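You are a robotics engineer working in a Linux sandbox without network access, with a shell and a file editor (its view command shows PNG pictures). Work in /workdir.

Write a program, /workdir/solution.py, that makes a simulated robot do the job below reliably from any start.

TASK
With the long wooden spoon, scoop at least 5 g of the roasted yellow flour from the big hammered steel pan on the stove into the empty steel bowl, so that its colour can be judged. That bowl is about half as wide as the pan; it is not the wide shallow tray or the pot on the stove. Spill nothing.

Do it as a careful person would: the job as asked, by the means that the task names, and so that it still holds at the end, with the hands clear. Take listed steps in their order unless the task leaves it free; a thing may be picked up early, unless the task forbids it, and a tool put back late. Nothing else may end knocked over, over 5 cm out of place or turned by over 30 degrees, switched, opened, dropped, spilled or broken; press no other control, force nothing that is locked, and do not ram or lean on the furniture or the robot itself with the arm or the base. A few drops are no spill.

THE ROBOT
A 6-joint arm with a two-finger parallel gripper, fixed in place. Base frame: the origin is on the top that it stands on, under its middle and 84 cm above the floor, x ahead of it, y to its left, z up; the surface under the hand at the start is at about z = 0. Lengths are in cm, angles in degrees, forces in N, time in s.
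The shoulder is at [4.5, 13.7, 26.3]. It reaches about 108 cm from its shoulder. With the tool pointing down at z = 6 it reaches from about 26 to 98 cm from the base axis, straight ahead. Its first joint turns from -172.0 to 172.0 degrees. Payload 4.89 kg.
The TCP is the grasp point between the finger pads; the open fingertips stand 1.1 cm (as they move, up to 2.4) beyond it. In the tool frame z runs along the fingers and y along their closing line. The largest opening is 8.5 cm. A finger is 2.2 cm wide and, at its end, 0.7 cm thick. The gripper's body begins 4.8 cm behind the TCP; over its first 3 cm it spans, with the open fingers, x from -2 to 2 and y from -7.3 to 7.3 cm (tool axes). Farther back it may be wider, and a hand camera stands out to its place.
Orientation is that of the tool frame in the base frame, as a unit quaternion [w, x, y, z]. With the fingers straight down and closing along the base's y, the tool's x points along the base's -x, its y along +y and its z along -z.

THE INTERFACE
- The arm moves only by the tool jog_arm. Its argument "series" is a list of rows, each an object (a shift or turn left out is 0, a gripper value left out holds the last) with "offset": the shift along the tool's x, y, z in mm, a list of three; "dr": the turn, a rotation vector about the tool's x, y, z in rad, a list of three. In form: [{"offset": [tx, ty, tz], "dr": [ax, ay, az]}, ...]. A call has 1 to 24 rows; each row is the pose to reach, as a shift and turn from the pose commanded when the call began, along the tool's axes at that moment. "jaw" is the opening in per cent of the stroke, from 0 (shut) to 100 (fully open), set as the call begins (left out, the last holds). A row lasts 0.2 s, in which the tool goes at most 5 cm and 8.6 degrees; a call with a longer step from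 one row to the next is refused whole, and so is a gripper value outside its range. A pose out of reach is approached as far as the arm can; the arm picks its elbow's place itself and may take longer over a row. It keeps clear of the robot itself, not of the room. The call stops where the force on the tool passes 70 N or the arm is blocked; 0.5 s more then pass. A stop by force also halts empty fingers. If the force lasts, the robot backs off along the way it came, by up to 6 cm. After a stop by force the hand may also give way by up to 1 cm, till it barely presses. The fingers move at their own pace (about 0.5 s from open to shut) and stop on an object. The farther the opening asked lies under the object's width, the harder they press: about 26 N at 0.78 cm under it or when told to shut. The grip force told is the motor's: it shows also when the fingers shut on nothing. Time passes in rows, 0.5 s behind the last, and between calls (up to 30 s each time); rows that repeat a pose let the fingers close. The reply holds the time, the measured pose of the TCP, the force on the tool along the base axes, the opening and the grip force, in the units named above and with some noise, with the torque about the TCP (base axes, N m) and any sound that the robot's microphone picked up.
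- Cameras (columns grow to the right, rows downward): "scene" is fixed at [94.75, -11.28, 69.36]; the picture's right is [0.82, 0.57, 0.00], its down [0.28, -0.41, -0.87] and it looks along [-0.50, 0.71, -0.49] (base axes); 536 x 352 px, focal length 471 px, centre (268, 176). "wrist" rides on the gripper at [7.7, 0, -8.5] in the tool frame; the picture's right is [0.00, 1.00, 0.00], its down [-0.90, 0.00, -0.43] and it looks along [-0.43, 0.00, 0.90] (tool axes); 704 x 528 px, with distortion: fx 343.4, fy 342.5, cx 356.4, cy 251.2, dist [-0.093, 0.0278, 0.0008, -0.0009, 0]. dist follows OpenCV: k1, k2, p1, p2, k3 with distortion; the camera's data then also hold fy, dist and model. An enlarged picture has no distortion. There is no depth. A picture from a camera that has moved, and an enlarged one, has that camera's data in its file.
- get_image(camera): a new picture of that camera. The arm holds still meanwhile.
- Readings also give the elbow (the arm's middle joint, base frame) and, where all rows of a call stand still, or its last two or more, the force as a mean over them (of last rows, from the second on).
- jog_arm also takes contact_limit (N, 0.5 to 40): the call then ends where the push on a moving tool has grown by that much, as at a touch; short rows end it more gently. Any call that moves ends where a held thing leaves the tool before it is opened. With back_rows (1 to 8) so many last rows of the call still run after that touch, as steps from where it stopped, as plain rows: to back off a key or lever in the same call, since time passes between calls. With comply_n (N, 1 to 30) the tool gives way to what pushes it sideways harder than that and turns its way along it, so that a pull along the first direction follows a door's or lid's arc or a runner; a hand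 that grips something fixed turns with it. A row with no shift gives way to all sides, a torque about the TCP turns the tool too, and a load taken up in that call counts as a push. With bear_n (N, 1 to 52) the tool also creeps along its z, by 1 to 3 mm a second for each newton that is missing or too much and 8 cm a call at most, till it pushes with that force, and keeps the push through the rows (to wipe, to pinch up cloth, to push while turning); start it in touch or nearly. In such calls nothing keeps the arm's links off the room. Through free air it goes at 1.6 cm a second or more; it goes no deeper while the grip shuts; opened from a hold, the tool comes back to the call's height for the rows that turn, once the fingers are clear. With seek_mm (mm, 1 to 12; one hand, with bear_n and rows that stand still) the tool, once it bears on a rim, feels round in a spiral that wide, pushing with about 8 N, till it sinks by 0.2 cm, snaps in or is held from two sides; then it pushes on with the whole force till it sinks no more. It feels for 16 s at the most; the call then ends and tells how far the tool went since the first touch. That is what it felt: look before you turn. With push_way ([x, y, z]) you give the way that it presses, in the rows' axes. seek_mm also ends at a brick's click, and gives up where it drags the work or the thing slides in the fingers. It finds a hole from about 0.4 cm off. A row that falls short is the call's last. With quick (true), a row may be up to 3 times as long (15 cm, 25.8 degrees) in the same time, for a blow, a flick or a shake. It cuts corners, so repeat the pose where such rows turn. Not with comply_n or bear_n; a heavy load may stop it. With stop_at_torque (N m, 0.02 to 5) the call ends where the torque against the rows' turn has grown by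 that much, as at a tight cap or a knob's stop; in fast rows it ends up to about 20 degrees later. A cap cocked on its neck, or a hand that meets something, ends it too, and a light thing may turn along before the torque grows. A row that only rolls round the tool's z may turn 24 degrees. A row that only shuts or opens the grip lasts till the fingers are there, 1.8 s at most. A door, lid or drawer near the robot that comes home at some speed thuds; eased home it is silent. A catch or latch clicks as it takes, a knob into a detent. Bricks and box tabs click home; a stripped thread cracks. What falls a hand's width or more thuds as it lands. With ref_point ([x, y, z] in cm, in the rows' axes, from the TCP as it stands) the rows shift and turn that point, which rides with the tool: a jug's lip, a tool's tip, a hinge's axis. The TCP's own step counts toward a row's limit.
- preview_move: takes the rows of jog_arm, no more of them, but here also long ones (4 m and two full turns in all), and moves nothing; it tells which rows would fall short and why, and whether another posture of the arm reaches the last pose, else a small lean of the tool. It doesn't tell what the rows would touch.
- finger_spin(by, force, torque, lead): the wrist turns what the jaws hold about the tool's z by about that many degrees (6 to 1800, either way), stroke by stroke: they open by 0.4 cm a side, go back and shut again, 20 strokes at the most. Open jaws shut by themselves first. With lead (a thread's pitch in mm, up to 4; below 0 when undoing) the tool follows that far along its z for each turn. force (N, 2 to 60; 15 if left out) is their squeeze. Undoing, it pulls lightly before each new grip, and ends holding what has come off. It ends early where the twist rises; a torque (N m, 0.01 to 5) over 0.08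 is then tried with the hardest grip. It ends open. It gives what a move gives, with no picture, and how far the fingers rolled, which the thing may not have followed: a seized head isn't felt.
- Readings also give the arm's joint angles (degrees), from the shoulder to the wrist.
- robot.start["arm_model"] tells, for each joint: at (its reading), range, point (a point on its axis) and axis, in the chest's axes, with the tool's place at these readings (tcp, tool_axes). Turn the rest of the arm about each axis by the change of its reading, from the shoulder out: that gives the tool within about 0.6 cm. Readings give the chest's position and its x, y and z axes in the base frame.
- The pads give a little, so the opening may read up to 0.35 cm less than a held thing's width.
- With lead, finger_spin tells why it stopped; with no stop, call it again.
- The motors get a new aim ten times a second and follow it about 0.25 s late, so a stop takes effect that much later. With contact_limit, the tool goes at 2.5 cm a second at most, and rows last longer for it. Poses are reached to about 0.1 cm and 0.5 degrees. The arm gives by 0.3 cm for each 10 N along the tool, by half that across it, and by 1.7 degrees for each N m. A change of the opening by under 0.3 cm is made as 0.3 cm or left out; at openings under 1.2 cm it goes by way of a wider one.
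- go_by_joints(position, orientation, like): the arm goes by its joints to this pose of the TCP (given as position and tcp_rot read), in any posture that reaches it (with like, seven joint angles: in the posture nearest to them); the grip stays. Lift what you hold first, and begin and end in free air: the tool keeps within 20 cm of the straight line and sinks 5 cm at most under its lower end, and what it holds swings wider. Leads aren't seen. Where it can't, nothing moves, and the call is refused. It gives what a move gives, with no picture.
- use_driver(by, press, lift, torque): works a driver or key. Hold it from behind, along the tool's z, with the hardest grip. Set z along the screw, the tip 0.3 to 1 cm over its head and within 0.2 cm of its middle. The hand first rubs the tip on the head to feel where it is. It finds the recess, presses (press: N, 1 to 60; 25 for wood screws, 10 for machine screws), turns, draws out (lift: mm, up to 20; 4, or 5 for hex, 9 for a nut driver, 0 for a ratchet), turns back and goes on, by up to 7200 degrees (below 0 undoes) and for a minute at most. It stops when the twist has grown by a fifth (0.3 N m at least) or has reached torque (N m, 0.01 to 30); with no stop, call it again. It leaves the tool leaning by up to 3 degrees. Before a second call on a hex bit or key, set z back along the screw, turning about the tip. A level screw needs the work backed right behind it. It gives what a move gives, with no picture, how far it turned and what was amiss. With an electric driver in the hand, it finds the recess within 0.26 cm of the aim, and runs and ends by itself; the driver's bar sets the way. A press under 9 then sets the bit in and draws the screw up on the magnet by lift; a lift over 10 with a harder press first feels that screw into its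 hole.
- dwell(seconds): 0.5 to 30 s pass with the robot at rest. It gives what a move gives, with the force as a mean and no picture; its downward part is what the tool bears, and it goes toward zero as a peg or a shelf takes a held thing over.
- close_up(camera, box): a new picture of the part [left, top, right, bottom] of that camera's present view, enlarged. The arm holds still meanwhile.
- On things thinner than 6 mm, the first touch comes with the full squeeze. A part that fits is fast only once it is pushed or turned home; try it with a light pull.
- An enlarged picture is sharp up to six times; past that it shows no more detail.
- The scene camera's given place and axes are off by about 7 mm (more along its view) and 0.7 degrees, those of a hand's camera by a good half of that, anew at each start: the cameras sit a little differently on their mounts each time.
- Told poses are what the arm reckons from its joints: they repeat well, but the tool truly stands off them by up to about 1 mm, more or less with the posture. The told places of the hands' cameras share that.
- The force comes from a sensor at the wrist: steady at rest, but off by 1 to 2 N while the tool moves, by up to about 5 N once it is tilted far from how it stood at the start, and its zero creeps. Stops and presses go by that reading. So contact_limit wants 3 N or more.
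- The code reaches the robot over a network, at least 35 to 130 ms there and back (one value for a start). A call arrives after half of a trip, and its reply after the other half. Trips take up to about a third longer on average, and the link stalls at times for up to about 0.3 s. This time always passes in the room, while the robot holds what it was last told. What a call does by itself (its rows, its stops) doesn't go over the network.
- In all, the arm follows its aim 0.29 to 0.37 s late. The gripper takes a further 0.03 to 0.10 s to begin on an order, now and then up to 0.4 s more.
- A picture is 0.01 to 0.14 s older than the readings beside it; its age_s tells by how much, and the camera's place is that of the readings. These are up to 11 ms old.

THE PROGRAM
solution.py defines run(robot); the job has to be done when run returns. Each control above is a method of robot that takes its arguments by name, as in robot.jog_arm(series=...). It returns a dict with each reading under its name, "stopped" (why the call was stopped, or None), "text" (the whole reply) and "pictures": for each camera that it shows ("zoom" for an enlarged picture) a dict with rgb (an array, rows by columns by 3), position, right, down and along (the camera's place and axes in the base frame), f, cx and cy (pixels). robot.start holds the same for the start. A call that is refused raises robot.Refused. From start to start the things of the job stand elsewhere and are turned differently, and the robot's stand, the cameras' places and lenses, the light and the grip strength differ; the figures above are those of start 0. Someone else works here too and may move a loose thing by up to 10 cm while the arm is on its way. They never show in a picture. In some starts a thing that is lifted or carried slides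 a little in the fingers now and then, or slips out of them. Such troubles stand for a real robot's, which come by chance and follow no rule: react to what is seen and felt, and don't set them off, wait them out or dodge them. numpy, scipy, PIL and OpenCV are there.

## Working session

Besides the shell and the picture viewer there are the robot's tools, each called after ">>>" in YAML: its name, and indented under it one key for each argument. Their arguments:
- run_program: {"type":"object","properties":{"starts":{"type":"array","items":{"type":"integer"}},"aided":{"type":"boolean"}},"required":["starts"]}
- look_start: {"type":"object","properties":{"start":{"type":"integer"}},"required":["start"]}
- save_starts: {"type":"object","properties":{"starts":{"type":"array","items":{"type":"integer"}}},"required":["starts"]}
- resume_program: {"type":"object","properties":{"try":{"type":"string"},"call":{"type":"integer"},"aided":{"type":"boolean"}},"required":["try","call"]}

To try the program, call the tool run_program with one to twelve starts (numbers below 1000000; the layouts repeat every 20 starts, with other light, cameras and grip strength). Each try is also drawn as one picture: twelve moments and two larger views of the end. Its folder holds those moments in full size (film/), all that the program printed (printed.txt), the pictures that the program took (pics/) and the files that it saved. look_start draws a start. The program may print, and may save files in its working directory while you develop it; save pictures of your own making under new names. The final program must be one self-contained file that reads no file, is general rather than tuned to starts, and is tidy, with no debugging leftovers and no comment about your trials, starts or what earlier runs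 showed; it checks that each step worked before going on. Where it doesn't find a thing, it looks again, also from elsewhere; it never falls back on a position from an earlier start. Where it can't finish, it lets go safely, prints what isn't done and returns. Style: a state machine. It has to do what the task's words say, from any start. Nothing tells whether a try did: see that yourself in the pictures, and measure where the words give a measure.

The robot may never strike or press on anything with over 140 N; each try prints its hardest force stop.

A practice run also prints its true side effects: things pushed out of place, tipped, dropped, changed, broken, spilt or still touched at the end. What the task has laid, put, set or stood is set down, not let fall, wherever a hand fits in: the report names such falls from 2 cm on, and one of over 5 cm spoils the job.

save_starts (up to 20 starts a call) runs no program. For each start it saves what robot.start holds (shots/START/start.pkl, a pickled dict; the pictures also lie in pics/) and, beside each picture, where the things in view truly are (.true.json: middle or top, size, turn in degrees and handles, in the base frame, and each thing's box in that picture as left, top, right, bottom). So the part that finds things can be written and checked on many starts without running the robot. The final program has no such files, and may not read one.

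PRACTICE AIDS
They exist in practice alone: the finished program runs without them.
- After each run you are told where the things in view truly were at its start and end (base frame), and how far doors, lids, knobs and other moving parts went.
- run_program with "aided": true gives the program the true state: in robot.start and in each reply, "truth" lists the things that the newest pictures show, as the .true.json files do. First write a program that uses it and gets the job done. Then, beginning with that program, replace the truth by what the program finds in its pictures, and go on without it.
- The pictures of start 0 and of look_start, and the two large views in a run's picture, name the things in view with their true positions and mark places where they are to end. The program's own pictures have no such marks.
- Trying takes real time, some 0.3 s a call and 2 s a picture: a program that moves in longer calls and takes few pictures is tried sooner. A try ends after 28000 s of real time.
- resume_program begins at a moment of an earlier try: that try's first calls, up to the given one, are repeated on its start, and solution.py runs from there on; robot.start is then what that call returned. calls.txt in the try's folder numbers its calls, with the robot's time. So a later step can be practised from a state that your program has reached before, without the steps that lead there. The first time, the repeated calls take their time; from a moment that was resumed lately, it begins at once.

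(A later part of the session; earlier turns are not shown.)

```bash
cd /workdir && cat src/c_move.py src/d_job.py
```

```text
# ---------------------------------------------------------------- moving

class Setback(Exception):
    """A step did not work out."""


class SpoonLost(Exception):
    """The fingers no longer hold the spoon."""


def blend(a, b, share):
    swing = Rotation.from_matrix(a.axes.T @ b.axes).as_rotvec()
    return Pose(a.position + share * (b.position - a.position),
                a.axes @ Rotation.from_rotvec(share * swing).as_matrix())


def angle_between(a, b):
    return np.degrees(Rotation.from_matrix(a.axes.T @ b.axes).magnitude())


class Kinematics:
    """The arm's six joints, from the model that the robot gives."""

    def __init__(self, start):
        model = start["arm_model"]
        chest, axes = np.array(start["chest position"]), np.array(start["chest axes"])
        self.used = np.linalg.norm(model["axis"], axis=1) > 0.5
        self.home = np.array(model["at"])[self.used]
        self.low, self.high = np.array(model["range"])[self.used].T
        self.low[2] = max(self.low[2], 20)  # never with a stretched elbow
        self.points = np.array(model["point"])[self.used] @ axes + chest
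        self.pivots = np.array([unit(axis) for axis in np.array(model["axis"])[self.used] @ axes])
        self.tool = Pose(np.array(model["tcp"]) @ axes + chest, (np.array(model["tool_axes"]) @ axes).T)

    def forward(self, joints):
        turns = Rotation.from_rotvec(self.pivots * np.radians(joints - self.home)[:, None]).as_matrix()
        axes, shift, points, pivots = np.eye(3), np.zeros(3), [], []
        for point, pivot, own in zip(self.points, self.pivots, turns):
            points.append(axes @ point + shift)
            pivots.append(axes @ pivot)
            shift, axes = shift + axes @ (point - own @ point), axes @ own
        return Pose(axes @ self.tool.position + shift, axes @ self.tool.axes), np.array(points), np.array(pivots)

    def solve(self, pose, joints):
        """The joint angles for a pose, found from the given ones; None where there are none."""
        for _ in range(40):
            now, points, pivots = self.forward(joints)
            error = np.r_[pose.position - now.position,
                          30 * Rotation.from_matrix(pose.axes @ now.axes.T).as_rotvec()]
            if np.linalg.norm(error) < 0.05:
                joints = self.low + (joints - self.low) % 360
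                return joints if np.all((joints > self.low + 2) & (joints < self.high - 2)) else None
            jacobian = np.r_[np.cross(pivots, now.position - points).T, 30 * pivots.T]
            step = np.degrees(jacobian.T @ np.linalg.solve(jacobian @ jacobian.T + 0.5 * np.eye(6), error))
            joints = joints + step * min(1, 20 / np.abs(step).max())
        return None

    def high_wrist(self, pose):
        """The elbow-up posture for a pose that keeps the wrist highest above the worktop."""
        seeds = [np.r_[self.home[:3], bend, swing, roll]
                 for bend in (0, 90, 180) for swing in (-60, 60) for roll in (-90, 90)]
        found = [joints for joints in (self.solve(pose, seed) for seed in seeds) if joints is not None]
        return max(found, key=lambda joints: self.forward(joints)[1][3, 2], default=None)

    def can_follow(self, poses, joints, margin):
        """Whether the poses can be passed in this posture, that far from the wrist's dead point."""
        for pose in poses:
            after = self.solve(pose, joints)
            if after is None or np.abs(after - joints).max() > 45 or abs(after[4]) < margin:
                return False
            joints = after
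        return True


class Arm:
    """The robot's controls, with poses in the base frame."""

    def __init__(self, robot):
        self.robot = robot
        self.kinematics = Kinematics(robot.start)
        self.holding = False
        self.note(robot.start)
        camera = View(robot.start["pictures"]["wrist"])
        self.camera = Pose((camera.eye - self.pose.position) @ self.pose.axes, camera.axes @ self.pose.axes)

    def note(self, reply):
        w, x, y, z = reply["tcp_rot"]
        self.pose = Pose(np.array(reply["position"], float), Rotation.from_quat([x, y, z, w]).as_matrix())
        self.joints = np.array(reply["joint angles"])[self.kinematics.used]
        self.opening = reply["gripper_width"]
        if self.holding and self.opening < 0.3:
            self.holding = False
            raise SpoonLost
        return reply["stopped"]

    def follow(self, poses, **options):
        """Pass through the poses, one a row. Returns why the arm stopped early, if it did."""
        for first in range(0, len(poses), 24):
            now = self.pose
            rows = [{"offset": (10 * (pose.position - now.position) @ now.axes).tolist(),
                     "dr": Rotation.from_matrix(now.axes.T @ pose.axes).as_rotvec().tolist()}
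                    for pose in poses[first:first + 24]]
            stopped = self.note(self.robot.jog_arm(series=rows, **options))
            if stopped:
                return stopped
        if np.linalg.norm(self.pose.position - poses[-1].position) > 1.5:
            return "the arm fell short of its aim"
        return None

    def move(self, goal, step=4.0, **options):
        rows = int(max(np.linalg.norm(goal.position - self.pose.position) / step,
                       angle_between(self.pose, goal) / 7)) + 1
        return self.follow([blend(self.pose, goal, (k + 1) / rows) for k in range(rows)], **options)

    def shift(self, by, **options):
        return self.move(Pose(self.pose.position + by, self.pose.axes), **options)

    def set_jaw(self, jaw):
        return self.follow([self.pose] * 4, jaw=jaw)

    def change_posture(self, pose, joints):
        like = np.zeros(len(self.kinematics.used))
        like[self.kinematics.used] = joints
        x, y, z, w = Rotation.from_matrix(pose.axes).as_quat().tolist()
        return self.note(self.robot.go_by_joints(position=pose.position.tolist(),
                                                 orientation=[w, x, y, z], like=like.tolist()))

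    def viewpoint(self, eye, target):
        """The pose with the hand camera at eye and the target just clear of the fingers in its picture."""
        along = unit(target - eye)
        down = unit(np.cross(along, np.cross(UP, target)))
        right = np.cross(down, along)
        axes = turn(right, -8) @ np.array([right, down, along]).T @ self.camera.axes
        return Pose(eye - axes @ self.camera.position, axes)

    def picture(self, camera, box=None):
        reply = self.robot.close_up(camera=camera, box=box) if box else self.robot.get_image(camera=camera)
        return View(next(iter(reply["pictures"].values())))


# ---------------------------------------------------------------- the spoon in the hand

# Where the spoon is: the middle of its head, and the yaw and pitch of the way to its handle's end.
Stance = namedtuple("Stance", "head yaw pitch")


def spoon_axes(yaw, pitch):
    """Columns: along the handle toward its end, level across it, and out of its upper face."""
    return turn(UP, yaw) @ turn([0, 1, 0], -pitch)


def stances_between(a, b, step=1.5, swing=3.0):
    rows = int(max(np.linalg.norm(b.head - a.head) / step,
                   np.hypot(b.yaw - a.yaw, b.pitch - a.pitch) / swing)) + 1
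    return [Stance(*(u + (v - u) * (k + 1) / rows for u, v in zip(a, b))) for k in range(rows)]


def stances_along(way, **pace):
    return [stance for a, b in zip(way, way[1:]) for stance in stances_between(a, b, **pace)]


def stance_of(head, along):
    return Stance(head, np.degrees(np.arctan2(along[1], along[0])), np.degrees(np.arcsin(along[2])))


def stance_by_tip(tip, yaw, pitch):
    return Stance(tip + HEAD_TO_TIP * spoon_axes(yaw, pitch)[:, 0], yaw, pitch)


class Hold:
    """A grip on the handle's flat faces, from its right (side 1) or its left (side -1)."""

    # Balls that enclose the hand and the wrist: x and z in the hand's frame, and radius.
    BALLS = np.array([(0, 0, 2.0), (0, -3, 3.0), (0, -7, 5.5), (0, -12, 5.0), (0, -18, 5.0), (7.7, -8.5, 3.0)])

    def __init__(self, side, to_head):
        self.axes = np.array([[1, 0, 0], [0, 0, side], [0, -side, 0]])
        self.to_head = to_head

    def pose(self, stance):
        axes = spoon_axes(stance.yaw, stance.pitch)
        return Pose(stance.head + self.to_head * axes[:, 0], axes @ self.axes)

    def frame(self, pose):
        """The spoon's axes at the grasp point, for this pose of the hand."""
        return Pose(pose.position, pose.axes @ self.axes.T)

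    def stance(self, pose):
        along = self.frame(pose).axes[:, 0]
        return stance_of(pose.position - self.to_head * along, along)

    def clearance(self, stance, pan):
        """The least gap between the hand and the pan."""
        pose = self.pose(stance)
        centres = pose.position + self.BALLS[:, :2] @ pose.axes[:, [0, 2]].T
        beside = np.maximum(level_distance(centres, pan.centre) - pan.radius, 0)
        above = np.maximum(centres[:, 2] - pan.centre[2], 0)
        return np.min(np.hypot(beside, above) - self.BALLS[:, 2])


def dig_way(rest, pan):
    """A stroke through the flour beside the spoon's own hollow: steeply in, then forward and flatter."""
    back, across = heading(rest.yaw), heading(rest.yaw + 90)
    lane = pan.centre + 3.5 * across * np.sign((pan.centre - rest.head) @ across)
    deep = rest.head[2] - HEAD_TO_TIP * np.sin(np.radians(rest.pitch)) + 1.5
    return [stance_by_tip(at_height(lane + reach * back, height), rest.yaw, pitch)
            for reach, height, pitch in ((7.5, pan.centre[2] + 1, 50), (4, deep, 50), (-4, deep, 25))]


def carry_way(lifted, bowl, yaw):
    """Level out of the pan, then down to just over the bowl with the handle a little raised."""
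    over = at_height(bowl.centre, lifted.head[2])
    beyond_pan = over + min(5.0, np.linalg.norm(lifted.head - over)) * unit(lifted.head - over)
    return [lifted, Stance(beyond_pan, yaw, 0), Stance(bowl.centre + 4.5 * UP, yaw, 12)]


def pour_way(centre, yaw):
    """The spoon steepens with its tip low inside the bowl whose rim has that centre."""
    return [stance_by_tip(at_height(centre, share * centre[2]) + back * heading(yaw), yaw, pitch)
            for pitch, back, share in ((25, -2.8, 0.75), (45, -0.5, 0.55), (62, 0.0, 0.55))]


# ---------------------------------------------------------------- the job

EYE_HEIGHT = 50.0       # of the hand camera while it looks round
TRAVEL_HEIGHT = 38.0    # of the grasp point between such looks
FLOUR_HEIGHT = 15.0     # a first guess, only to aim the camera
STAND_OFF = 9.0         # of the hand before it moves in on the handle
JAW_APPROACH = 50
ENOUGH_FLOUR = 18.0     # cm2 of the bowl's floor; 5 g in a single layer cover less
SPILT_FLOUR = 4.0       # cm2 of the worktop beside the bowl
MOST_VISITS = 5         # of any one state


class Job:
    """Each state is a method that returns the next one, or None at the end."""

    def __init__(self, robot):
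        self.robot = robot
        self.arm = Arm(robot)
        self.scene = View(robot.start["pictures"]["scene"])
        self.visits = Counter()
        self.sideways = False
        self.scoops = 0
        self.poured = False
        self.pan = self.bowl = self.scene_error = None
        self.rest = self.lifted = self.hold = self.posture = self.pour_yaw = self.pour_centre = None
        self.trail = []
        self.trouble = "nothing worked"

    def run(self):
        state = self.find_pan
        while state is not None:
            self.visits[state] += 1
            if self.visits[state] > MOST_VISITS:
                return self.give_up()
            try:
                state = state()
            except SpoonLost:
                self.trouble = "the spoon slipped out of the fingers"
                print(f"{self.trouble}; looking for it again")
                state = self.clear_hand
            except (Setback, self.robot.Refused) as setback:
                self.trouble = str(setback)
                print(f"{state.__name__}: {self.trouble}")
                state = self.lay_back if self.arm.holding else self.clear_hand

    # ---- looking round

    @staticmethod
    def expect(stopped, what):
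        if stopped:
            raise Setback(f"{what}: {stopped}")

    def viewpoints(self, target):
        """The places over the target, nearest first, from which the hand camera can look at it."""
        found = []
        for spread in (6, 12, 18, 24):
            for bearing in np.arange(0, 360, 30) + 11 * sum(self.visits.values()):
                eye = at_height(target + spread * heading(bearing), EYE_HEIGHT)
                pose = self.arm.viewpoint(eye, target)
                if np.hypot(*eye[:2]) > 30 and self.arm.kinematics.solve(pose, self.arm.joints) is not None:
                    found.append((eye, pose))
        if len(found) < 2:
            raise Setback("there is no place from which to look closely")
        return found

    def look_from(self, pose):
        if self.arm.pose.position[2] < TRAVEL_HEIGHT - 1:
            self.expect(self.arm.shift((TRAVEL_HEIGHT - self.arm.pose.position[2]) * UP), "rising")
        self.expect(self.arm.move(pose, jaw=100), "moving to look")
        return self.arm.picture("wrist")

    def look_twice(self, target, across=None):
        """Two views of the target from far apart, if given then along the direction across."""
        places = self.viewpoints(target)

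        def merit(pair):
            base = pair[0][0] - pair[1][0]
            width = np.linalg.norm(base) if across is None else abs(base @ across)
            return min(width, 20) - 0.3 * max(level_distance(eye, target) for eye, _ in pair)

        pair = max(((a, b) for a in places for b in places if a is not b), key=merit)
        poses = sorted((pose for _, pose in pair),
                       key=lambda pose: np.linalg.norm(pose.position - self.arm.pose.position))
        return [self.look_from(pose) for pose in poses]

    def overviews(self, bearing):
        """Views of the worktop, beginning at that bearing from the base and going on to both sides."""
        for aside in (0, 40, -40, 80):
            target = 50 * heading(bearing + aside)
            pose = self.arm.viewpoint(at_height(0.88 * target, EYE_HEIGHT + 5), target)
            if abs(bearing + aside) < 100:
                yield target, self.look_from(pose)

    def scene_view(self):
        """The scene camera's enlarged picture of the bowl and of what is round and over it."""
        corners = self.scene.pixels([self.bowl.centre + 21 * heading(bearing) + height * UP
                                     for bearing in range(0, 360, 30) for height in (0, 7)])
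        low, high = np.clip([corners.min(axis=0), corners.max(axis=0)], 0, self.scene.size)
        return self.arm.picture("scene", [int(k) for k in (*low, *high)] if min(high - low) > 20 else None)

    def sight_bowl(self, view, around, reach):
        """The best match for the bowl's rim within reach of a place."""
        rims = search_rims([view], around, reach, [self.bowl.centre[2]], [self.bowl.radius], cell=0.2)
        return rims[0] if rims else Rim(around, self.bowl.radius, 0.0)

    def bowl_shift(self, view):
        """How far the scene camera shows the bowl to have moved, or None if it is hidden."""
        expected = self.bowl.centre + self.scene_error
        there, best = self.sight_bowl(view, expected, 0.8), self.sight_bowl(view, expected, 12)
        if best.support > max(0.4, 1.3 * there.support):
            return best.centre - expected
        return np.zeros(3) if there.support > 0.25 else None

    def find_pan(self):
        flour = find_flour(self.arm.picture("scene"), FLOUR_HEIGHT) if self.visits[self.find_pan] % 2 else None
        if flour is None:
            seen = (find_flour(view, FLOUR_HEIGHT) for _, view in self.overviews(30))
            flour = next((place for place in seen if place is not None), None)
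        if flour is None:
            raise Setback("no yellow flour is to be seen")
        views = self.look_twice(flour)
        seen = [place for place in (find_flour(view, FLOUR_HEIGHT) for view in views) if place is not None]
        if len(seen) < 2:
            raise Setback("the flour is not where it seemed to be")
        guesses = search_rims(views, np.mean(seen, axis=0), 8, np.arange(8, 30), np.arange(10, 18, 0.5), cell=0.4)
        self.pan = fit_rim(views, guesses[0]) if guesses else None
        if self.pan is None or self.pan.support < 0.5:
            raise Setback("the pan's rim is not to be seen")
        return self.find_bowl

    def bowl_radii(self):
        return np.arange(0.42, 0.66, 0.018) * self.pan.radius

    def bowl_candidates(self):
        if self.bowl is not None:
            yield self.bowl.centre, []
        for target, view in self.overviews(np.degrees(np.arctan2(self.pan.centre[1], self.pan.centre[0]))):
            for rim in search_rims([view], target, 45, [5], self.bowl_radii(), cell=0.3, most=3):
                if rim.support > 0.45 and level_distance(rim.centre, self.pan.centre) > self.pan.radius:
                    yield rim.centre, [view]

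    def find_bowl(self):
        """Measure the bowl and what is in it; with enough flour there, the job is done."""
        for place, overview in self.bowl_candidates():
            views = self.look_twice(place)
            guesses = search_rims(views, place, 12, np.arange(2, 13), self.bowl_radii())
            bowl = fit_rim(views, guesses[0]) if guesses else None
            if bowl is None or bowl.support < 0.6:
                continue
            if not (3 < bowl.centre[2] < 9.5 and 0.42 < bowl.radius / self.pan.radius < 0.66):
                continue
            if overview and white_share(views + overview, bowl) > 0.35:
                continue
            self.bowl = bowl
            if self.poured and self.enough_flour(views):
                return None
            sighting = self.sight_bowl(self.scene_view(), bowl.centre, 5)
            self.scene_error = sighting.centre - bowl.centre if sighting.support > 0.4 else None
            return self.find_spoon
        raise Setback("the empty bowl is not to be seen")

    def enough_flour(self, views):
        centre, radius, _ = self.bowl
        inside = flour_area(views, at_height(centre, centre[2] / 3), 0, 0.8 * radius)
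        if flour_area(views, at_height(centre, 0.3), radius + 2, 2 * radius) > SPILT_FLOUR:
            print("not done as asked: some flour lies spilt beside the bowl")
        if inside < ENOUGH_FLOUR:
            self.trouble = "there is too little flour in the bowl"
        print(f"flour covers {inside:.0f} cm2 of the bowl's floor")
        return inside >= ENOUGH_FLOUR

    def find_spoon(self):
        _, pose = self.viewpoints(self.pan.centre)[0]
        bar = handle_over_rim(self.look_from(pose), self.pan)
        if bar is None:
            raise Setback("the spoon's handle is not to be seen on the pan's rim")
        along = unit(bar[1] - bar[0])
        views = self.look_twice(bar[0] + 7 * along, across=np.cross(UP, along))
        bars = [handle_over_rim(view, self.pan) for view in views]
        if any(bar is None for bar in bars):
            raise Setback("the spoon's handle is hidden")
        end, along, doubt = handle_in_space(views, bars)
        head = end - END_TO_HEAD * along
        if doubt > 1.5 or level_distance(head, self.pan.centre) > self.pan.radius or not 0.1 < along[2] < 0.7:
            raise Setback("the views of the spoon's handle do not agree")
        self.rest = stance_of(head, along)
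        return self.plan

    # ---- taking the spoon

    def waiting_pose(self):
        """Beside and above the handle, where the arm changes its posture."""
        grip = self.hold.pose(self.rest)
        return Pose(at_height(grip.position - 13 * grip.axes[:, 2], TRAVEL_HEIGHT), grip.axes)

    def choose_pour_yaw(self, start, joints, margin):
        """The least turn of the spoon that takes the hand clear of the pan and all the way to the pour."""
        for swing in sorted(range(-80, 81, 5), key=abs):
            yaw = self.lifted.yaw + swing
            handle = self.bowl.centre + np.linspace(0, END_TO_HEAD, 8)[:, None] * heading(yaw)
            room = min(11, level_distance(self.bowl.centre, self.pan.centre) - self.pan.radius - 1)
            if level_distance(handle, self.pan.centre).min() < self.pan.radius + room:
                continue
            way = start + carry_way(self.lifted, self.bowl, yaw)[-2:] + pour_way(self.bowl.centre, yaw)
            stances = stances_along(way, step=5, swing=10)
            if (all(self.hold.clearance(stance, self.pan) > 0 for stance in stances)
                    and self.arm.kinematics.can_follow([self.hold.pose(s) for s in stances], joints, margin)):
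                return yaw
        return None

    def plan(self):
        """Choose the side of the grip, the arm's posture and the way to the bowl."""
        along = spoon_axes(self.rest.yaw, self.rest.pitch)[:, 0]
        far_side = 1 if np.cross(UP, along) @ self.rest.head > 0 else -1
        for side, margin, rise in product((far_side, -far_side), (15, 4), (4, 8)):
            for to_head in np.arange(END_TO_HEAD - END_TO_GRIP, END_TO_HEAD - 2, 0.5):
                self.hold = Hold(side, to_head)
                if self.hold.clearance(self.rest, self.pan) > 0.5:
                    break
            self.lifted = Stance(at_height(self.rest.head, self.pan.centre[2] + rise), self.rest.yaw, 0)
            self.posture = self.arm.kinematics.high_wrist(self.waiting_pose())
            if self.posture is not None:
                self.pour_yaw = self.choose_pour_yaw([self.rest, self.lifted], self.posture, margin)
                if self.pour_yaw is not None:
                    return self.approach
        raise Setback("the arm has no way from the spoon to the bowl")

    def line_up(self):
        """Correct the spoon's known place by the edge-on view of its handle."""
        frame = self.hold.frame(self.hold.pose(self.rest))
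        bar = handle_edge_on(self.arm.picture("wrist"), frame)
        if bar is None:
            raise Setback("the handle is not before the fingers")
        near, end = (frame.position + frame.axes @ point for point in bar)
        seen = stance_of(end - END_TO_HEAD * unit(end - near), unit(end - near))
        if np.linalg.norm(self.hold.pose(seen).position - frame.position) > 2.5:
            raise Setback("the spoon has been moved")
        self.rest = seen

    def approach(self):
        waiting = self.waiting_pose()
        upright = Pose(at_height(waiting.position, TRAVEL_HEIGHT + 4), self.arm.kinematics.tool.axes)
        self.expect(self.arm.move(upright, jaw=JAW_APPROACH), "moving beside the spoon")
        self.sideways = True
        self.expect(self.arm.change_posture(waiting, self.posture), "turning the hand sideways")
        grip = self.hold.pose(self.rest)
        self.expect(self.arm.move(Pose(grip.position - STAND_OFF * grip.axes[:, 2], grip.axes), step=3),
                    "moving before the handle")
        self.line_up()
        grip = self.hold.pose(self.rest)
        self.expect(self.arm.move(grip, step=1.5, contact_limit=6), "moving in on the handle")
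        return self.grip

    def grip(self):
        """Close a little high, so that the fingers raise the handle rather than lever it on the rim."""
        high = self.rest._replace(head=self.rest.head + 0.2 * UP)
        self.expect(self.arm.follow([self.hold.pose(high)] * 4, jaw=22), "closing in")
        self.expect(self.arm.set_jaw(0), "gripping")
        bar = self.check_hold()
        if bar is None or not 0.4 < self.arm.opening < 1.3:
            raise Setback("the fingers did not close on the handle's faces")
        self.arm.holding = True
        camera_error = np.clip(bar[0][2], -0.6, 0.6)
        self.rest = self.rest._replace(head=self.rest.head - camera_error * UP)
        return self.scoop

    # ---- working with the spoon

    def check_hold(self):
        """See how far the handle has slid in the fingers, and allow for it."""
        bar = handle_edge_on(self.arm.picture("wrist"), self.hold.frame(self.arm.pose))
        if bar is not None:
            self.hold.to_head = END_TO_HEAD - bar[1][0]
        return bar

    def guide(self, way, what, step=1.5, swing=3.0, **options):
        """Take the spoon from where it is through these stances."""
        stances = stances_along([self.hold.stance(self.arm.pose)] + way, step=step, swing=swing)
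        self.expect(self.arm.follow([self.hold.pose(stance) for stance in stances], **options), what)

    def scoop(self):
        """Draw the head up through the flour, levelling it early so that what falls stays in the pan."""
        head, yaw, pitch = self.rest
        self.guide([Stance(head + 0.8 * UP, yaw, pitch)], "raising the spoon off the rim", step=0.2)
        if self.scoops:
            way = dig_way(self.rest, self.pan)
            self.guide([stance_by_tip(at_height(head, way[0].head[2] - 2), yaw, 40), way[0]], "drawing back")
            self.guide(way[1:], "digging in", step=0.6, swing=2.5)
            head, yaw, pitch = way[-1]
        self.scoops += 1
        self.lifted = self.lifted._replace(head=at_height(head, self.lifted.head[2]))
        self.guide([Stance(at_height(head, self.pan.centre[2] - 1), yaw, 11), self.lifted], "scooping",
                   step=0.5, swing=1.5)
        self.check_hold()
        return self.carry

    def carry(self):
        self.trail = carry_way(self.lifted, self.bowl, self.pour_yaw)
        self.guide(self.trail[1:], "carrying the flour", step=3.0)
        return self.aim

    def aim(self):
        """See that the bowl is still under the spoon, and how the spoon now lies in the fingers."""
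        self.check_hold()
        self.pour_centre = self.bowl.centre
        if self.scene_error is None:
            return self.pour
        view = self.scene_view()
        shift = self.bowl_shift(view)
        if shift is None and self.visits[self.follow_bowl]:
            shift = np.zeros(3)
        if shift is None or np.linalg.norm(shift) > 2:
            return self.follow_bowl
        position, axes = self.hold.frame(self.arm.pose)
        aside = head_aside(view, Pose(position + self.scene_error, axes), self.hold.to_head)
        self.pour_centre = self.bowl.centre + shift - aside * heading(self.pour_yaw + 90)
        return self.pour

    def follow_bowl(self):
        """Raise the spoon out of the scene camera's way, and head for where the bowl is now."""
        self.guide([self.trail[1]], "raising the spoon")
        shift = self.bowl_shift(self.scene_view())
        if shift is None:
            raise Setback("the bowl is no longer to be seen")
        self.bowl = self.bowl._replace(centre=self.bowl.centre + shift)
        self.pour_yaw = self.choose_pour_yaw(self.trail[1::-1], self.arm.joints, 4)
        if self.pour_yaw is None:
            raise Setback("the arm has no way to the bowl's new place")
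        return self.carry

    def pour(self):
        self.poured = True
        way = pour_way(self.pour_centre, self.pour_yaw)
        self.guide(way, "tipping the spoon", swing=3.5)
        self.guide(way[-2::-1] + [Stance(self.pour_centre + 4.5 * UP, self.pour_yaw, 12)], "levelling", swing=6)
        return self.lay_back

    def lay_back(self):
        """Return the spoon to its place in the pan, by the way that it came."""
        head, yaw, pitch = self.rest
        if self.trail:
            low = self.hold.stance(self.arm.pose).head[2] < self.lifted.head[2] - 2
            self.guide(self.trail[1::-1] if low else self.trail[:1], "returning to the pan", step=2.5)
            self.trail = []
        self.check_hold()
        self.guide([Stance(head + 3 * spoon_axes(yaw, pitch)[:, 0] + 4 * UP, yaw, pitch)], "lowering the spoon")
        self.guide([Stance(head + 0.4 * UP, yaw, pitch - 1)], "laying the spoon down", step=0.5)
        self.arm.holding = False
        self.arm.set_jaw(22)
        self.arm.set_jaw(JAW_APPROACH)
        if handle_edge_on(self.arm.picture("wrist"), self.hold.frame(self.arm.pose)) is None:
            print("the spoon did not stay where it was laid")
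        self.withdraw()
        return self.find_bowl

    # ---- getting clear

    def withdraw(self):
        """Take the empty hand away from the handle and turn it upright again."""
        if not self.sideways:
            return
        self.arm.move(self.arm.pose, jaw=JAW_APPROACH)
        self.expect(self.arm.shift(-STAND_OFF * self.arm.pose.axes[:, 2], step=2), "drawing back")
        self.expect(self.arm.shift((TRAVEL_HEIGHT - self.arm.pose.position[2]) * UP), "rising")
        upright = Pose(at_height(self.arm.pose.position, TRAVEL_HEIGHT + 4), self.arm.kinematics.tool.axes)
        joints = self.arm.kinematics.solve(upright, self.arm.kinematics.home)
        self.expect(self.arm.change_posture(upright, self.arm.kinematics.home if joints is None else joints),
                    "turning the hand upright")
        self.sideways = False

    def clear_hand(self):
        self.trail = []
        self.withdraw()
        return self.find_pan

    def give_up(self):
        try:
            if self.arm.holding:
                self.lay_back()
            self.withdraw()
        except (Setback, SpoonLost, self.robot.Refused) as setback:
            print(f"the hand could not get clear: {setback}")
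        print(f"not done: the flour is not known to be in the bowl ({self.trouble})")


def run(robot):
    Job(robot).run()
```

```bash
cd /workdir && cat ex16.py dbg.py var.py; ls runs | tail -20; for s in 22 51; do echo == $s; ls runs/028_start$s runs/028_start$s/pics; cat runs/028_start$s/printed.txt; cat runs/028_start$s/log.txt; done
```

```text
_scoop,_aim,_en,_plan=Job.scoop,Job.aim,Job.enough_flour,Job.plan
def scoop(self):
    if variant(self)=='dig': self.scoops=1
    return _scoop(self)
def aim(self):
    if variant(self)=='dig':
        self.scene_view(); return None
    return _aim(self)
def enough(self,views):
    ok=_en(self,views)
    return ok and (variant(self)!='two' or self.scoops>2)
def plan(self):
    V=variant(self)
    if not self.scoops: print(V)
    if V[:2]=='mv' and not self.scoops:
        self.bowl=self.bowl._replace(centre=self.bowl.centre+{'mv1':(-7,7,0),'mv2':(-2,-9,0),'mv3':(1.5,-1,0),'mv4':(3,5,0)}[V])
    return _plan(self)
Job.scoop,Job.aim,Job.enough_flour,Job.plan=scoop,aim,enough,plan

def run(robot):
    np.set_printoptions(precision=2,suppress=True,linewidth=200)
    job=Job(robot); log=open('log.txt','w')
    def say(*a): print(*a,file=log); log.flush()
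    def wrap(name):
        f=getattr(Job,name)
        def g(self,*a,**k):
            r=f(self,*a,**k)
            info={'find_pan':lambda:self.pan,'find_bowl':lambda:(self.bowl,self.scene_error),'find_spoon':lambda:self.rest,'plan':lambda:(self.posture,self.pour_yaw,self.hold.to_head,self.lifted),'line_up':lambda:self.rest,'check_hold':lambda:self.hold.to_head,'aim':lambda:self.pour_centre-self.bowl.centre,'bowl_shift':lambda:r,'sight_bowl':lambda:r,'follow_bowl':lambda:(self.bowl,self.pour_yaw)}.get(name,lambda:'')()
            say(name,self.arm.last['time_s'],str(info).replace('np.float64','').replace('array',''),'w',self.arm.opening,self.arm.last['grip_force'],self.arm.last['contact_force'],self.arm.last['ft_torque'])
            return r
        g.__name__=name; setattr(Job,name,g)
    for n in 'find_pan find_bowl find_spoon plan line_up approach grip check_hold scoop carry aim sight_bowl bowl_shift follow_bowl pour lay_back clear_hand'.split(): wrap(n)
    note=Arm.note; job.arm.last=robot.start
    def note2(self,rep):
        self.last=rep
        if rep['stopped']: say('STOP',rep['time_s'],rep['stopped'])
        for l in rep['text'].split('\n'):
            if 'sound' in l or 'heard' in l: say('>>',rep['time_s'],l[:200])
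        return note(self,rep)
    Arm.note=note2
    job.run()
    if job.bowl is not None: job.scene_view()

VAR={138.3: 'dig', 192.6: 'dig', 111.3: 'dig', 107.7: 'dig', 167.2: 'two', 93.7: 'two', 166.3: 'mv1', 109.3: 'mv2', 230.4: 'mv3', 172.3: 'mv4'}
def variant(job): return VAR[min(VAR,key=lambda k:abs(k-job.scene.eye.sum()))]
021_start47
021_start48
021_start49
021_start51
022_start27
023_start27
024_start27
025_start27
026_start27
027_start27
028_start22
028_start24
028_start26
028_start40
028_start42
028_start43
028_start46
028_start47
028_start48
028_start51
== 22
runs/028_start22:
calls.txt
film
film.png
log.txt
pics
printed.txt
solution.py

runs/028_start22/pics:
000_scene.json
000_scene.png
000_wrist.json
000_wrist.png
001_scene.json
001_scene.png
003_wrist.json
003_wrist.png
006_wrist.json
006_wrist.png
009_wrist.json
009_wrist.png
011_wrist.json
011_wrist.png
013_wrist.json
013_wrist.png
014_zoom.json
014_zoom.png
017_wrist.json
017_wrist.png
019_wrist.json
019_wrist.png
022_wrist.json
022_wrist.png
027_wrist.json
027_wrist.png
032_wrist.json
032_wrist.png
036_wrist.json
036_wrist.png
038_wrist.json
038_wrist.png
039_zoom.json
039_zoom.png
042_zoom.json
042_zoom.png
044_wrist.json
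044_wrist.png
045_zoom.json
045_zoom.png
051_wrist.json
051_wrist.png
057_wrist.json
057_wrist.png
065_wrist.json
065_wrist.png
067_wrist.json
067_wrist.png
068_zoom.json
068_zoom.png
mv4
not done as asked: some flour lies spilt beside the bowl
flour covers 28 cm2 of the bowl's floor
find_pan 6.5 Rim(centre=([64.53, 55.09, 19.89]), radius=(13.905311448697523), support=(0.9388888888888889)) w 8.52 0.0 [0.3, -0.4, -0.3] [0.07, 0.04, -0.01]
sight_bowl 16.6 Rim(centre=([35.86, 46.01,  5.93]), radius=(7.615901817867722), support=(0.8490636944770813)) w 8.52 0.1 [1.7, 0.3, -0.2] [-0.05, 0.2, -0.03]
find_bowl 16.6 (Rim(centre=([34.46, 46.01,  5.93]), radius=(7.615901817867722), support=(1.0)), ([1.4, 0. , 0. ])) w 8.52 0.1 [1.7, 0.3, -0.2] [-0.05, 0.2, -0.03]
find_spoon 24.6 Stance(head=([62.74, 53.3 , 14.39]), yaw=(-26.418058126029486), pitch=(22.384163892698744)) w 8.52 0.2 [-1.4, 1.2, 0.2] [-0.18, -0.17, -0.09]
plan 24.6 (([ -1.86,  29.17,  83.99,  23.2 , -24.56,  67.66]), (-61.418058126029486), (20.5), Stance(head=([62.74, 53.3 , 23.89]), yaw=(-26.418058126029486), pitch=0)) w 8.52 0.2 [-1.4, 1.2, 0.2] [-0.18, -0.17, -0.09]
line_up 31.9 Stance(head=([62.88, 53.23, 14.39]), yaw=(-26.41805812602956), pitch=(22.069194622560307)) w 4.32 0.0 [-5.6, 6.1, 0.3] [0.01, 0.05, -1.1]
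approach 36.5  w 4.32 0.0 [-5.6, 6.1, 0.0] [0.04, 0.02, -1.12]
check_hold 39.7 20.64616214645057 w 0.69 25.1 [-6.6, 6.9, 1.9] [0.02, 0.02, -1.14]
grip 39.7  w 0.69 25.1 [-6.6, 6.9, 1.9] [0.02, 0.02, -1.14]
check_hold 45.9 20.649960573430945 w 0.69 25.5 [-5.5, 6.4, -1.3] [0.0, -0.13, -1.12]
scoop 45.9  w 0.69 25.5 [-5.5, 6.4, -1.3] [0.0, -0.13, -1.12]
carry 50.1  w 0.69 25.4 [-5.5, 6.3, -2.1] [0.04, -0.18, -1.17]
check_hold 50.1 21.326689900886166 w 0.69 25.4 [-5.5, 6.3, -2.1] [0.04, -0.18, -1.17]
sight_bowl 50.1 Rim(centre=([38.66, 50.81,  5.93]), radius=(7.615901817867722), support=(0.0409165658056736)) w 0.69 25.4 [-5.5, 6.3, -2.1] [0.04, -0.18, -1.17]
sight_bowl 50.1 Rim(centre=([35.86, 45.81,  5.93]), radius=(7.615901817867722), support=(0.4548586308956146)) w 0.69 25.4 [-5.5, 6.3, -2.1] [0.04, -0.18, -1.17]
bowl_shift 50.1 [-3.  -5.2  0. ] w 0.69 25.4 [-5.5, 6.3, -2.1] [0.04, -0.18, -1.17]
aim 50.1 [0. 0. 0.] w 0.69 25.4 [-5.5, 6.3, -2.1] [0.04, -0.18, -1.17]
sight_bowl 53.1 Rim(centre=([38.66, 50.81,  5.93]), radius=(7.615901817867722), support=(0.08326618373394012)) w 0.69 25.6 [-6.0, 6.1, -2.7] [0.08, -0.26, -1.21]
sight_bowl 53.1 Rim(centre=([35.86, 45.81,  5.93]), radius=(7.615901817867722), support=(0.5023506879806519)) w 0.69 25.6 [-6.0, 6.1, -2.7] [0.08, -0.26, -1.21]
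bowl_shift 53.1 [-3.  -5.2  0. ] w 0.69 25.6 [-6.0, 6.1, -2.7] [0.08, -0.26, -1.21]
follow_bowl 53.1 (Rim(centre=([34.46, 45.81,  5.93]), radius=(7.615901817867722), support=(1.0)), (-36.418058126029486)) w 0.69 25.6 [-6.0, 6.1, -2.7] [0.08, -0.26, -1.21]
carry 56.7  w 0.69 24.9 [-5.7, 6.4, -0.5] [-0.05, -0.01, -1.19]
check_hold 56.7 21.304081794796573 w 0.69 24.9 [-5.7, 6.4, -0.5] [-0.05, -0.01, -1.19]
sight_bowl 56.7 Rim(centre=([35.86, 45.81,  5.93]), radius=(7.615901817867722), support=(0.41754359006881714)) w 0.69 24.9 [-5.7, 6.4, -0.5] [-0.05, -0.01, -1.19]
sight_bowl 56.7 Rim(centre=([35.86, 45.81,  5.93]), radius=(7.615901817867722), support=(0.41754230856895447)) w 0.69 24.9 [-5.7, 6.4, -0.5] [-0.05, -0.01, -1.19]
bowl_shift 56.7 [0. 0. 0.] w 0.69 24.9 [-5.7, 6.4, -0.5] [-0.05, -0.01, -1.19]
aim 56.7 [-0.71 -0.96  0.  ] w 0.69 24.9 [-5.7, 6.4, -0.5] [-0.05, -0.01, -1.19]
pour 63.6  w 0.69 25.0 [-5.7, 5.9, -0.8] [0.03, -0.03, -1.16]
check_hold 67.5 21.554981363308585 w 0.69 25.7 [-6.0, 6.5, -0.6] [0.02, -0.03, -1.18]
lay_back 83.9  w 4.29 0.1 [-0.3, 0.6, -0.1] [-0.09, -0.04, -0.01]
find_bowl 89.1 (Rim(centre=([34.48, 45.99,  5.9 ]), radius=(7.604776105045413), support=(0.9)), ([1.4, 0. , 0. ])) w 8.49 0.0 [1.3, -0.3, -0.6] [0.0, 0.17, -0.09]
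== 51
runs/028_start51:
calls.txt
film
film.png
log.txt
pics
printed.txt
solution.py

runs/028_start51/pics:
000_scene.json
000_scene.png
000_wrist.json
000_wrist.png
001_scene.json
001_scene.png
004_wrist.json
004_wrist.png
007_wrist.json
007_wrist.png
009_wrist.json
009_wrist.png
012_wrist.json
012_wrist.png
014_wrist.json
014_wrist.png
015_zoom.json
015_zoom.png
018_wrist.json
018_wrist.png
020_wrist.json
020_wrist.png
022_wrist.json
022_wrist.png
028_wrist.json
028_wrist.png
033_wrist.json
033_wrist.png
037_wrist.json
037_wrist.png
039_wrist.json
039_wrist.png
040_zoom.json
040_zoom.png
043_zoom.json
043_zoom.png
045_wrist.json
045_wrist.png
052_wrist.json
052_wrist.png
059_wrist.json
059_wrist.png
062_wrist.json
062_wrist.png
063_zoom.json
063_zoom.png
065_wrist.json
065_wrist.png
068_wrist.json
068_wrist.png
070_wrist.json
070_wrist.png
075_wrist.json
075_wrist.png
080_wrist.json
080_wrist.png
087_wrist.json
087_wrist.png
089_wrist.json
089_wrist.png
090_zoom.json
090_zoom.png
096_wrist.json
096_wrist.png
102_wrist.json
102_wrist.png
109_wrist.json
109_wrist.png
111_wrist.json
111_wrist.png
112_zoom.json
112_zoom.png
mv1
follow_bowl: the bowl is no longer to be seen
flour covers 33 cm2 of the bowl's floor
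find_pan 5.4 Rim(centre=([64.97, 55.49, 20.08]), radius=(14.036896289112365), support=(0.9555555555555556)) w 8.52 0.1 [0.4, -1.0, 0.2] [0.1, 0.06, -0.02]
sight_bowl 15.3 Rim(centre=([34.11, 48.34,  5.93]), radius=(7.632288869841179), support=(0.8604627251625061)) w 8.52 0.0 [-1.4, 1.8, -1.7] [-0.26, -0.06, 0.18]
find_bowl 15.3 (Rim(centre=([34.91, 46.54,  5.93]), radius=(7.632288869841179), support=(1.0)), ([-0.8,  1.8,  0. ])) w 8.52 0.0 [-1.4, 1.8, -1.7] [-0.26, -0.06, 0.18]
find_spoon 24.0 Stance(head=([62.9 , 53.41, 14.84]), yaw=(-25.330687409153107), pitch=(21.643292308649446)) w 8.52 0.0 [-0.1, -1.1, 0.6] [0.09, 0.0, -0.07]
plan 24.0 (([ -1.74,  30.47,  81.93,  22.41, -23.6 ,  68.37]), (-40.33068740915311), (20.5), Stance(head=([62.9 , 53.41, 24.08]), yaw=(-25.330687409153107), pitch=0)) w 8.52 0.0 [-0.1, -1.1, 0.6] [0.09, 0.0, -0.07]
line_up 31.3 Stance(head=([62.62, 53.54, 14.34]), yaw=(-25.330687409153093), pitch=(21.78231076047016)) w 4.32 0.0 [2.1, -3.7, 4.3] [-0.7, 0.21, 0.39]
approach 35.7  w 4.32 0.2 [1.3, -2.8, 5.0] [-0.77, 0.27, 0.22]
check_hold 38.9 20.576349893354013 w 0.68 35.1 [1.6, -3.4, 4.9] [-0.77, 0.19, 0.31]
grip 38.9  w 0.68 35.1 [1.6, -3.4, 4.9] [-0.77, 0.19, 0.31]
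check_hold 45.1 20.54646548101075 w 0.68 35.2 [1.9, -3.0, 3.9] [-0.83, 0.14, 0.3]
scoop 45.1  w 0.68 35.2 [1.9, -3.0, 3.9] [-0.83, 0.14, 0.3]
carry 48.9  w 0.68 35.0 [2.8, -3.5, 4.2] [-0.77, 0.33, 0.54]
check_hold 48.9 20.485946467578692 w 0.68 35.0 [2.8, -3.5, 4.2] [-0.77, 0.33, 0.54]
sight_bowl 48.9 Rim(centre=([27.11, 55.34,  5.93]), radius=(7.632288869841179), support=0.0) w 0.68 35.0 [2.8, -3.5, 4.2] [-0.77, 0.33, 0.54]
sight_bowl 48.9 Rim(centre=([34.11, 48.34,  5.93]), radius=(7.632288869841179), support=(0.31924885511398315)) w 0.68 35.0 [2.8, -3.5, 4.2] [-0.77, 0.33, 0.54]
bowl_shift 48.9 None w 0.68 35.0 [2.8, -3.5, 4.2] [-0.77, 0.33, 0.54]
aim 48.9 [0. 0. 0.] w 0.68 35.0 [2.8, -3.5, 4.2] [-0.77, 0.33, 0.54]
sight_bowl 51.8 Rim(centre=([27.11, 54.54,  5.93]), radius=(7.632288869841179), support=(0.05963490158319473)) w 0.68 35.3 [2.0, -3.7, 2.8] [-0.64, 0.18, 0.44]
sight_bowl 51.8 Rim(centre=([34.31, 48.54,  5.93]), radius=(7.632288869841179), support=(0.2739444971084595)) w 0.68 35.3 [2.0, -3.7, 2.8] [-0.64, 0.18, 0.44]
bowl_shift 51.8 None w 0.68 35.3 [2.0, -3.7, 2.8] [-0.64, 0.18, 0.44]
check_hold 55.0 20.532152080979202 w 0.68 35.7 [1.5, -3.3, 3.0] [-0.68, 0.12, 0.26]
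lay_back 71.2  w 4.28 0.0 [-0.3, 0.0, 0.4] [-0.02, -0.03, -0.01]
sight_bowl 76.3 Rim(centre=([34.23, 48.33,  5.91]), radius=(7.627595589127451), support=(0.8699427843093872)) w 8.52 0.1 [-0.2, -0.3, -0.6] [0.03, -0.04, 0.01]
find_bowl 76.3 (Rim(centre=([34.83, 46.53,  5.91]), radius=(7.627595589127451), support=(1.0)), ([-0.6,  1.8,  0. ])) w 8.52 0.1 [-0.2, -0.3, -0.6] [0.03, -0.04, 0.01]
find_spoon 85.2 Stance(head=([62.97, 53.19, 15.54]), yaw=(-23.490766582719065), pitch=(19.91182889616855)) w 8.52 0.1 [-1.0, -0.3, 1.3] [-0.07, -0.13, -0.11]
plan 85.2 (([ -1.93,  32.47,  78.71,  21.2 , -21.56,  70.11]), (-38.49076658271906), (20.5), Stance(head=([62.97, 53.19, 24.08]), yaw=(-23.490766582719065), pitch=0)) w 8.52 0.1 [-1.0, -0.3, 1.3] [-0.07, -0.13, -0.11]
line_up 92.6 Stance(head=([62.73, 53.29, 14.95]), yaw=(-23.49076658271909), pitch=(19.83890958024907)) w 4.28 0.0 [1.4, -3.3, 5.2] [-0.82, 0.26, 0.27]
approach 97.0  w 4.28 0.0 [0.4, -3.6, 4.3] [-0.71, 0.2, 0.14]
check_hold 100.2 20.609053135039346 w 0.68 35.4 [2.1, -3.1, 4.5] [-0.67, 0.16, 0.34]
grip 100.2  w 0.68 35.4 [2.1, -3.1, 4.5] [-0.67, 0.16, 0.34]
check_hold 115.9 20.593962812264646 w 0.68 34.8 [0.9, -3.7, 2.8] [-0.65, 0.11, 0.19]
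scoop 115.9  w 0.68 34.8 [0.9, -3.7, 2.8] [-0.65, 0.11, 0.19]
carry 119.7  w 0.68 35.3 [2.5, -3.0, 3.8] [-0.72, 0.28, 0.44]
check_hold 119.7 20.535202022956916 w 0.68 35.3 [2.5, -3.0, 3.8] [-0.72, 0.28, 0.44]
sight_bowl 119.7 Rim(centre=([34.03, 48.53,  5.91]), radius=(7.627595589127451), support=(0.6012560129165649)) w 0.68 35.3 [2.5, -3.0, 3.8] [-0.72, 0.28, 0.44]
sight_bowl 119.7 Rim(centre=([34.03, 48.53,  5.91]), radius=(7.627595589127451), support=(0.6012389659881592)) w 0.68 35.3 [2.5, -3.0, 3.8] [-0.72, 0.28, 0.44]
bowl_shift 119.7 [0. 0. 0.] w 0.68 35.3 [2.5, -3.0, 3.8] [-0.72, 0.28, 0.44]
aim 119.7 [-0.01 -0.01  0.  ] w 0.68 35.3 [2.5, -3.0, 3.8] [-0.72, 0.28, 0.44]
pour 126.5  w 0.68 35.1 [1.6, -3.2, 4.6] [-0.75, 0.35, 0.37]
check_hold 130.7 20.600112185812215 w 0.68 35.8 [2.5, -3.4, 4.8] [-0.86, 0.22, 0.4]
lay_back 146.7  w 4.28 0.1 [0.1, 1.1, -0.2] [-0.17, 0.01, -0.02]
find_bowl 151.6 (Rim(centre=([34.9 , 46.54,  5.9 ]), radius=(7.644361174707491), support=(0.9277777777777778)), ([-0.6,  1.8,  0. ])) w 8.52 0.1 [-0.7, 1.7, -0.7] [-0.26, -0.07, 0.12]
```

```bash
cd /workdir && cat pk.py; python3 pk.py a22 3 0.6 - runs/028_start22/pics/036_wrist.png runs/028_start22/pics/038_wrist.png runs/028_start22/pics/044_wrist.png runs/028_start22/pics/039_zoom.png runs/028_start22/pics/042_zoom.png runs/028_start22/pics/045_zoom.png runs/028_start22/pics/068_zoom.png runs/028_start22/pics/065_wrist.png runs/028_start22/pics/067_wrist.png; ls v | tail -3; cat runs/028_start22/calls.txt | cut -c1-150 | sed -n 30,55p
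```

```text
import sys,pickle,cv2,numpy as np,glob
# pk.py out cols scale crop(x0,y0,x1,y1|-) files...
out,cols,sc,crop=sys.argv[1],int(sys.argv[2]),float(sys.argv[3]),sys.argv[4]
ims=[]
for f in sys.argv[5:]:
    i=pickle.load(open(f,'rb'))['pic']['rgb'][:,:,::-1] if f.endswith('pkl') else cv2.imread(f)
    if crop!='-':
        x0,y0,x1,y1=map(int,crop.split(',')); i=i[y0:y1,x0:x1]
    i=cv2.resize(np.ascontiguousarray(i),None,fx=sc,fy=sc,interpolation=cv2.INTER_AREA if sc<1 else cv2.INTER_CUBIC)
    cv2.putText(i,f.replace('runs/','').replace('pics/','')[-34:],(3,12),0,0.4,(0,0,255),1); ims.append(i)
h=max(i.shape[0] for i in ims); w=max(i.shape[1] for i in ims)
M=np.zeros(((len(ims)+cols-1)//cols*h,cols*w,3),np.uint8)
for k,i in enumerate(ims): M[k//cols*h:k//cols*h+i.shape[0],k%cols*w:k%cols*w+i.shape[1]]=i
cv2.imwrite(out,M)
m43.png
m44.png
mt.png
30 50.1 s jog_arm
31 50.2 s get_image
32 50.3 s close_up
33 53.1 s jog_arm
34 53.2 s close_up
35 56.7 s jog_arm
36 56.8 s get_image
37 57.1 s close_up
38 60.9 s jog_arm
39 63.6 s jog_arm
40 67.5 s jog_arm
41 67.6 s get_image
42 69.9 s jog_arm
43 73.0 s jog_arm
44 74.7 s jog_arm
45 76.4 s jog_arm
46 76.5 s get_image
47 77.5 s jog_arm
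48 79.2 s jog_arm
49 80.7 s jog_arm
50 83.9 s go_by_joints
51 87.3 s jog_arm
52 87.4 s get_image
53 89.1 s jog_arm
54 89.2 s get_image
55 90.7 s close_upTraceback (most recent call last):
  File "/workdir/pk.py", line 14, in <module>
    cv2.imwrite(out,M)
    ~~~~~~~~~~~^^^^^^^
cv2.error: OpenCV(4.12.0) /io/opencv/modules/imgcodecs/src/loadsave.cpp:1051: error: (-2:Unspecified error) could not find a writer for the specified extension in function 'imwrite_'
```

```bash
cd /workdir && R=runs/028_start22/pics; python3 pk.py v/a22.png 3 0.7 - $R/036_wrist.png $R/038_wrist.png $R/044_wrist.png $R/039_zoom.png $R/042_zoom.png $R/045_zoom.png $R/068_zoom.png $R/065_wrist.png $R/067_wrist.png; python3 -c "
import cv2;print(cv2.imread('/workdir/v/a22.png').shape)"
```

```text
(1110, 1479, 3)
```

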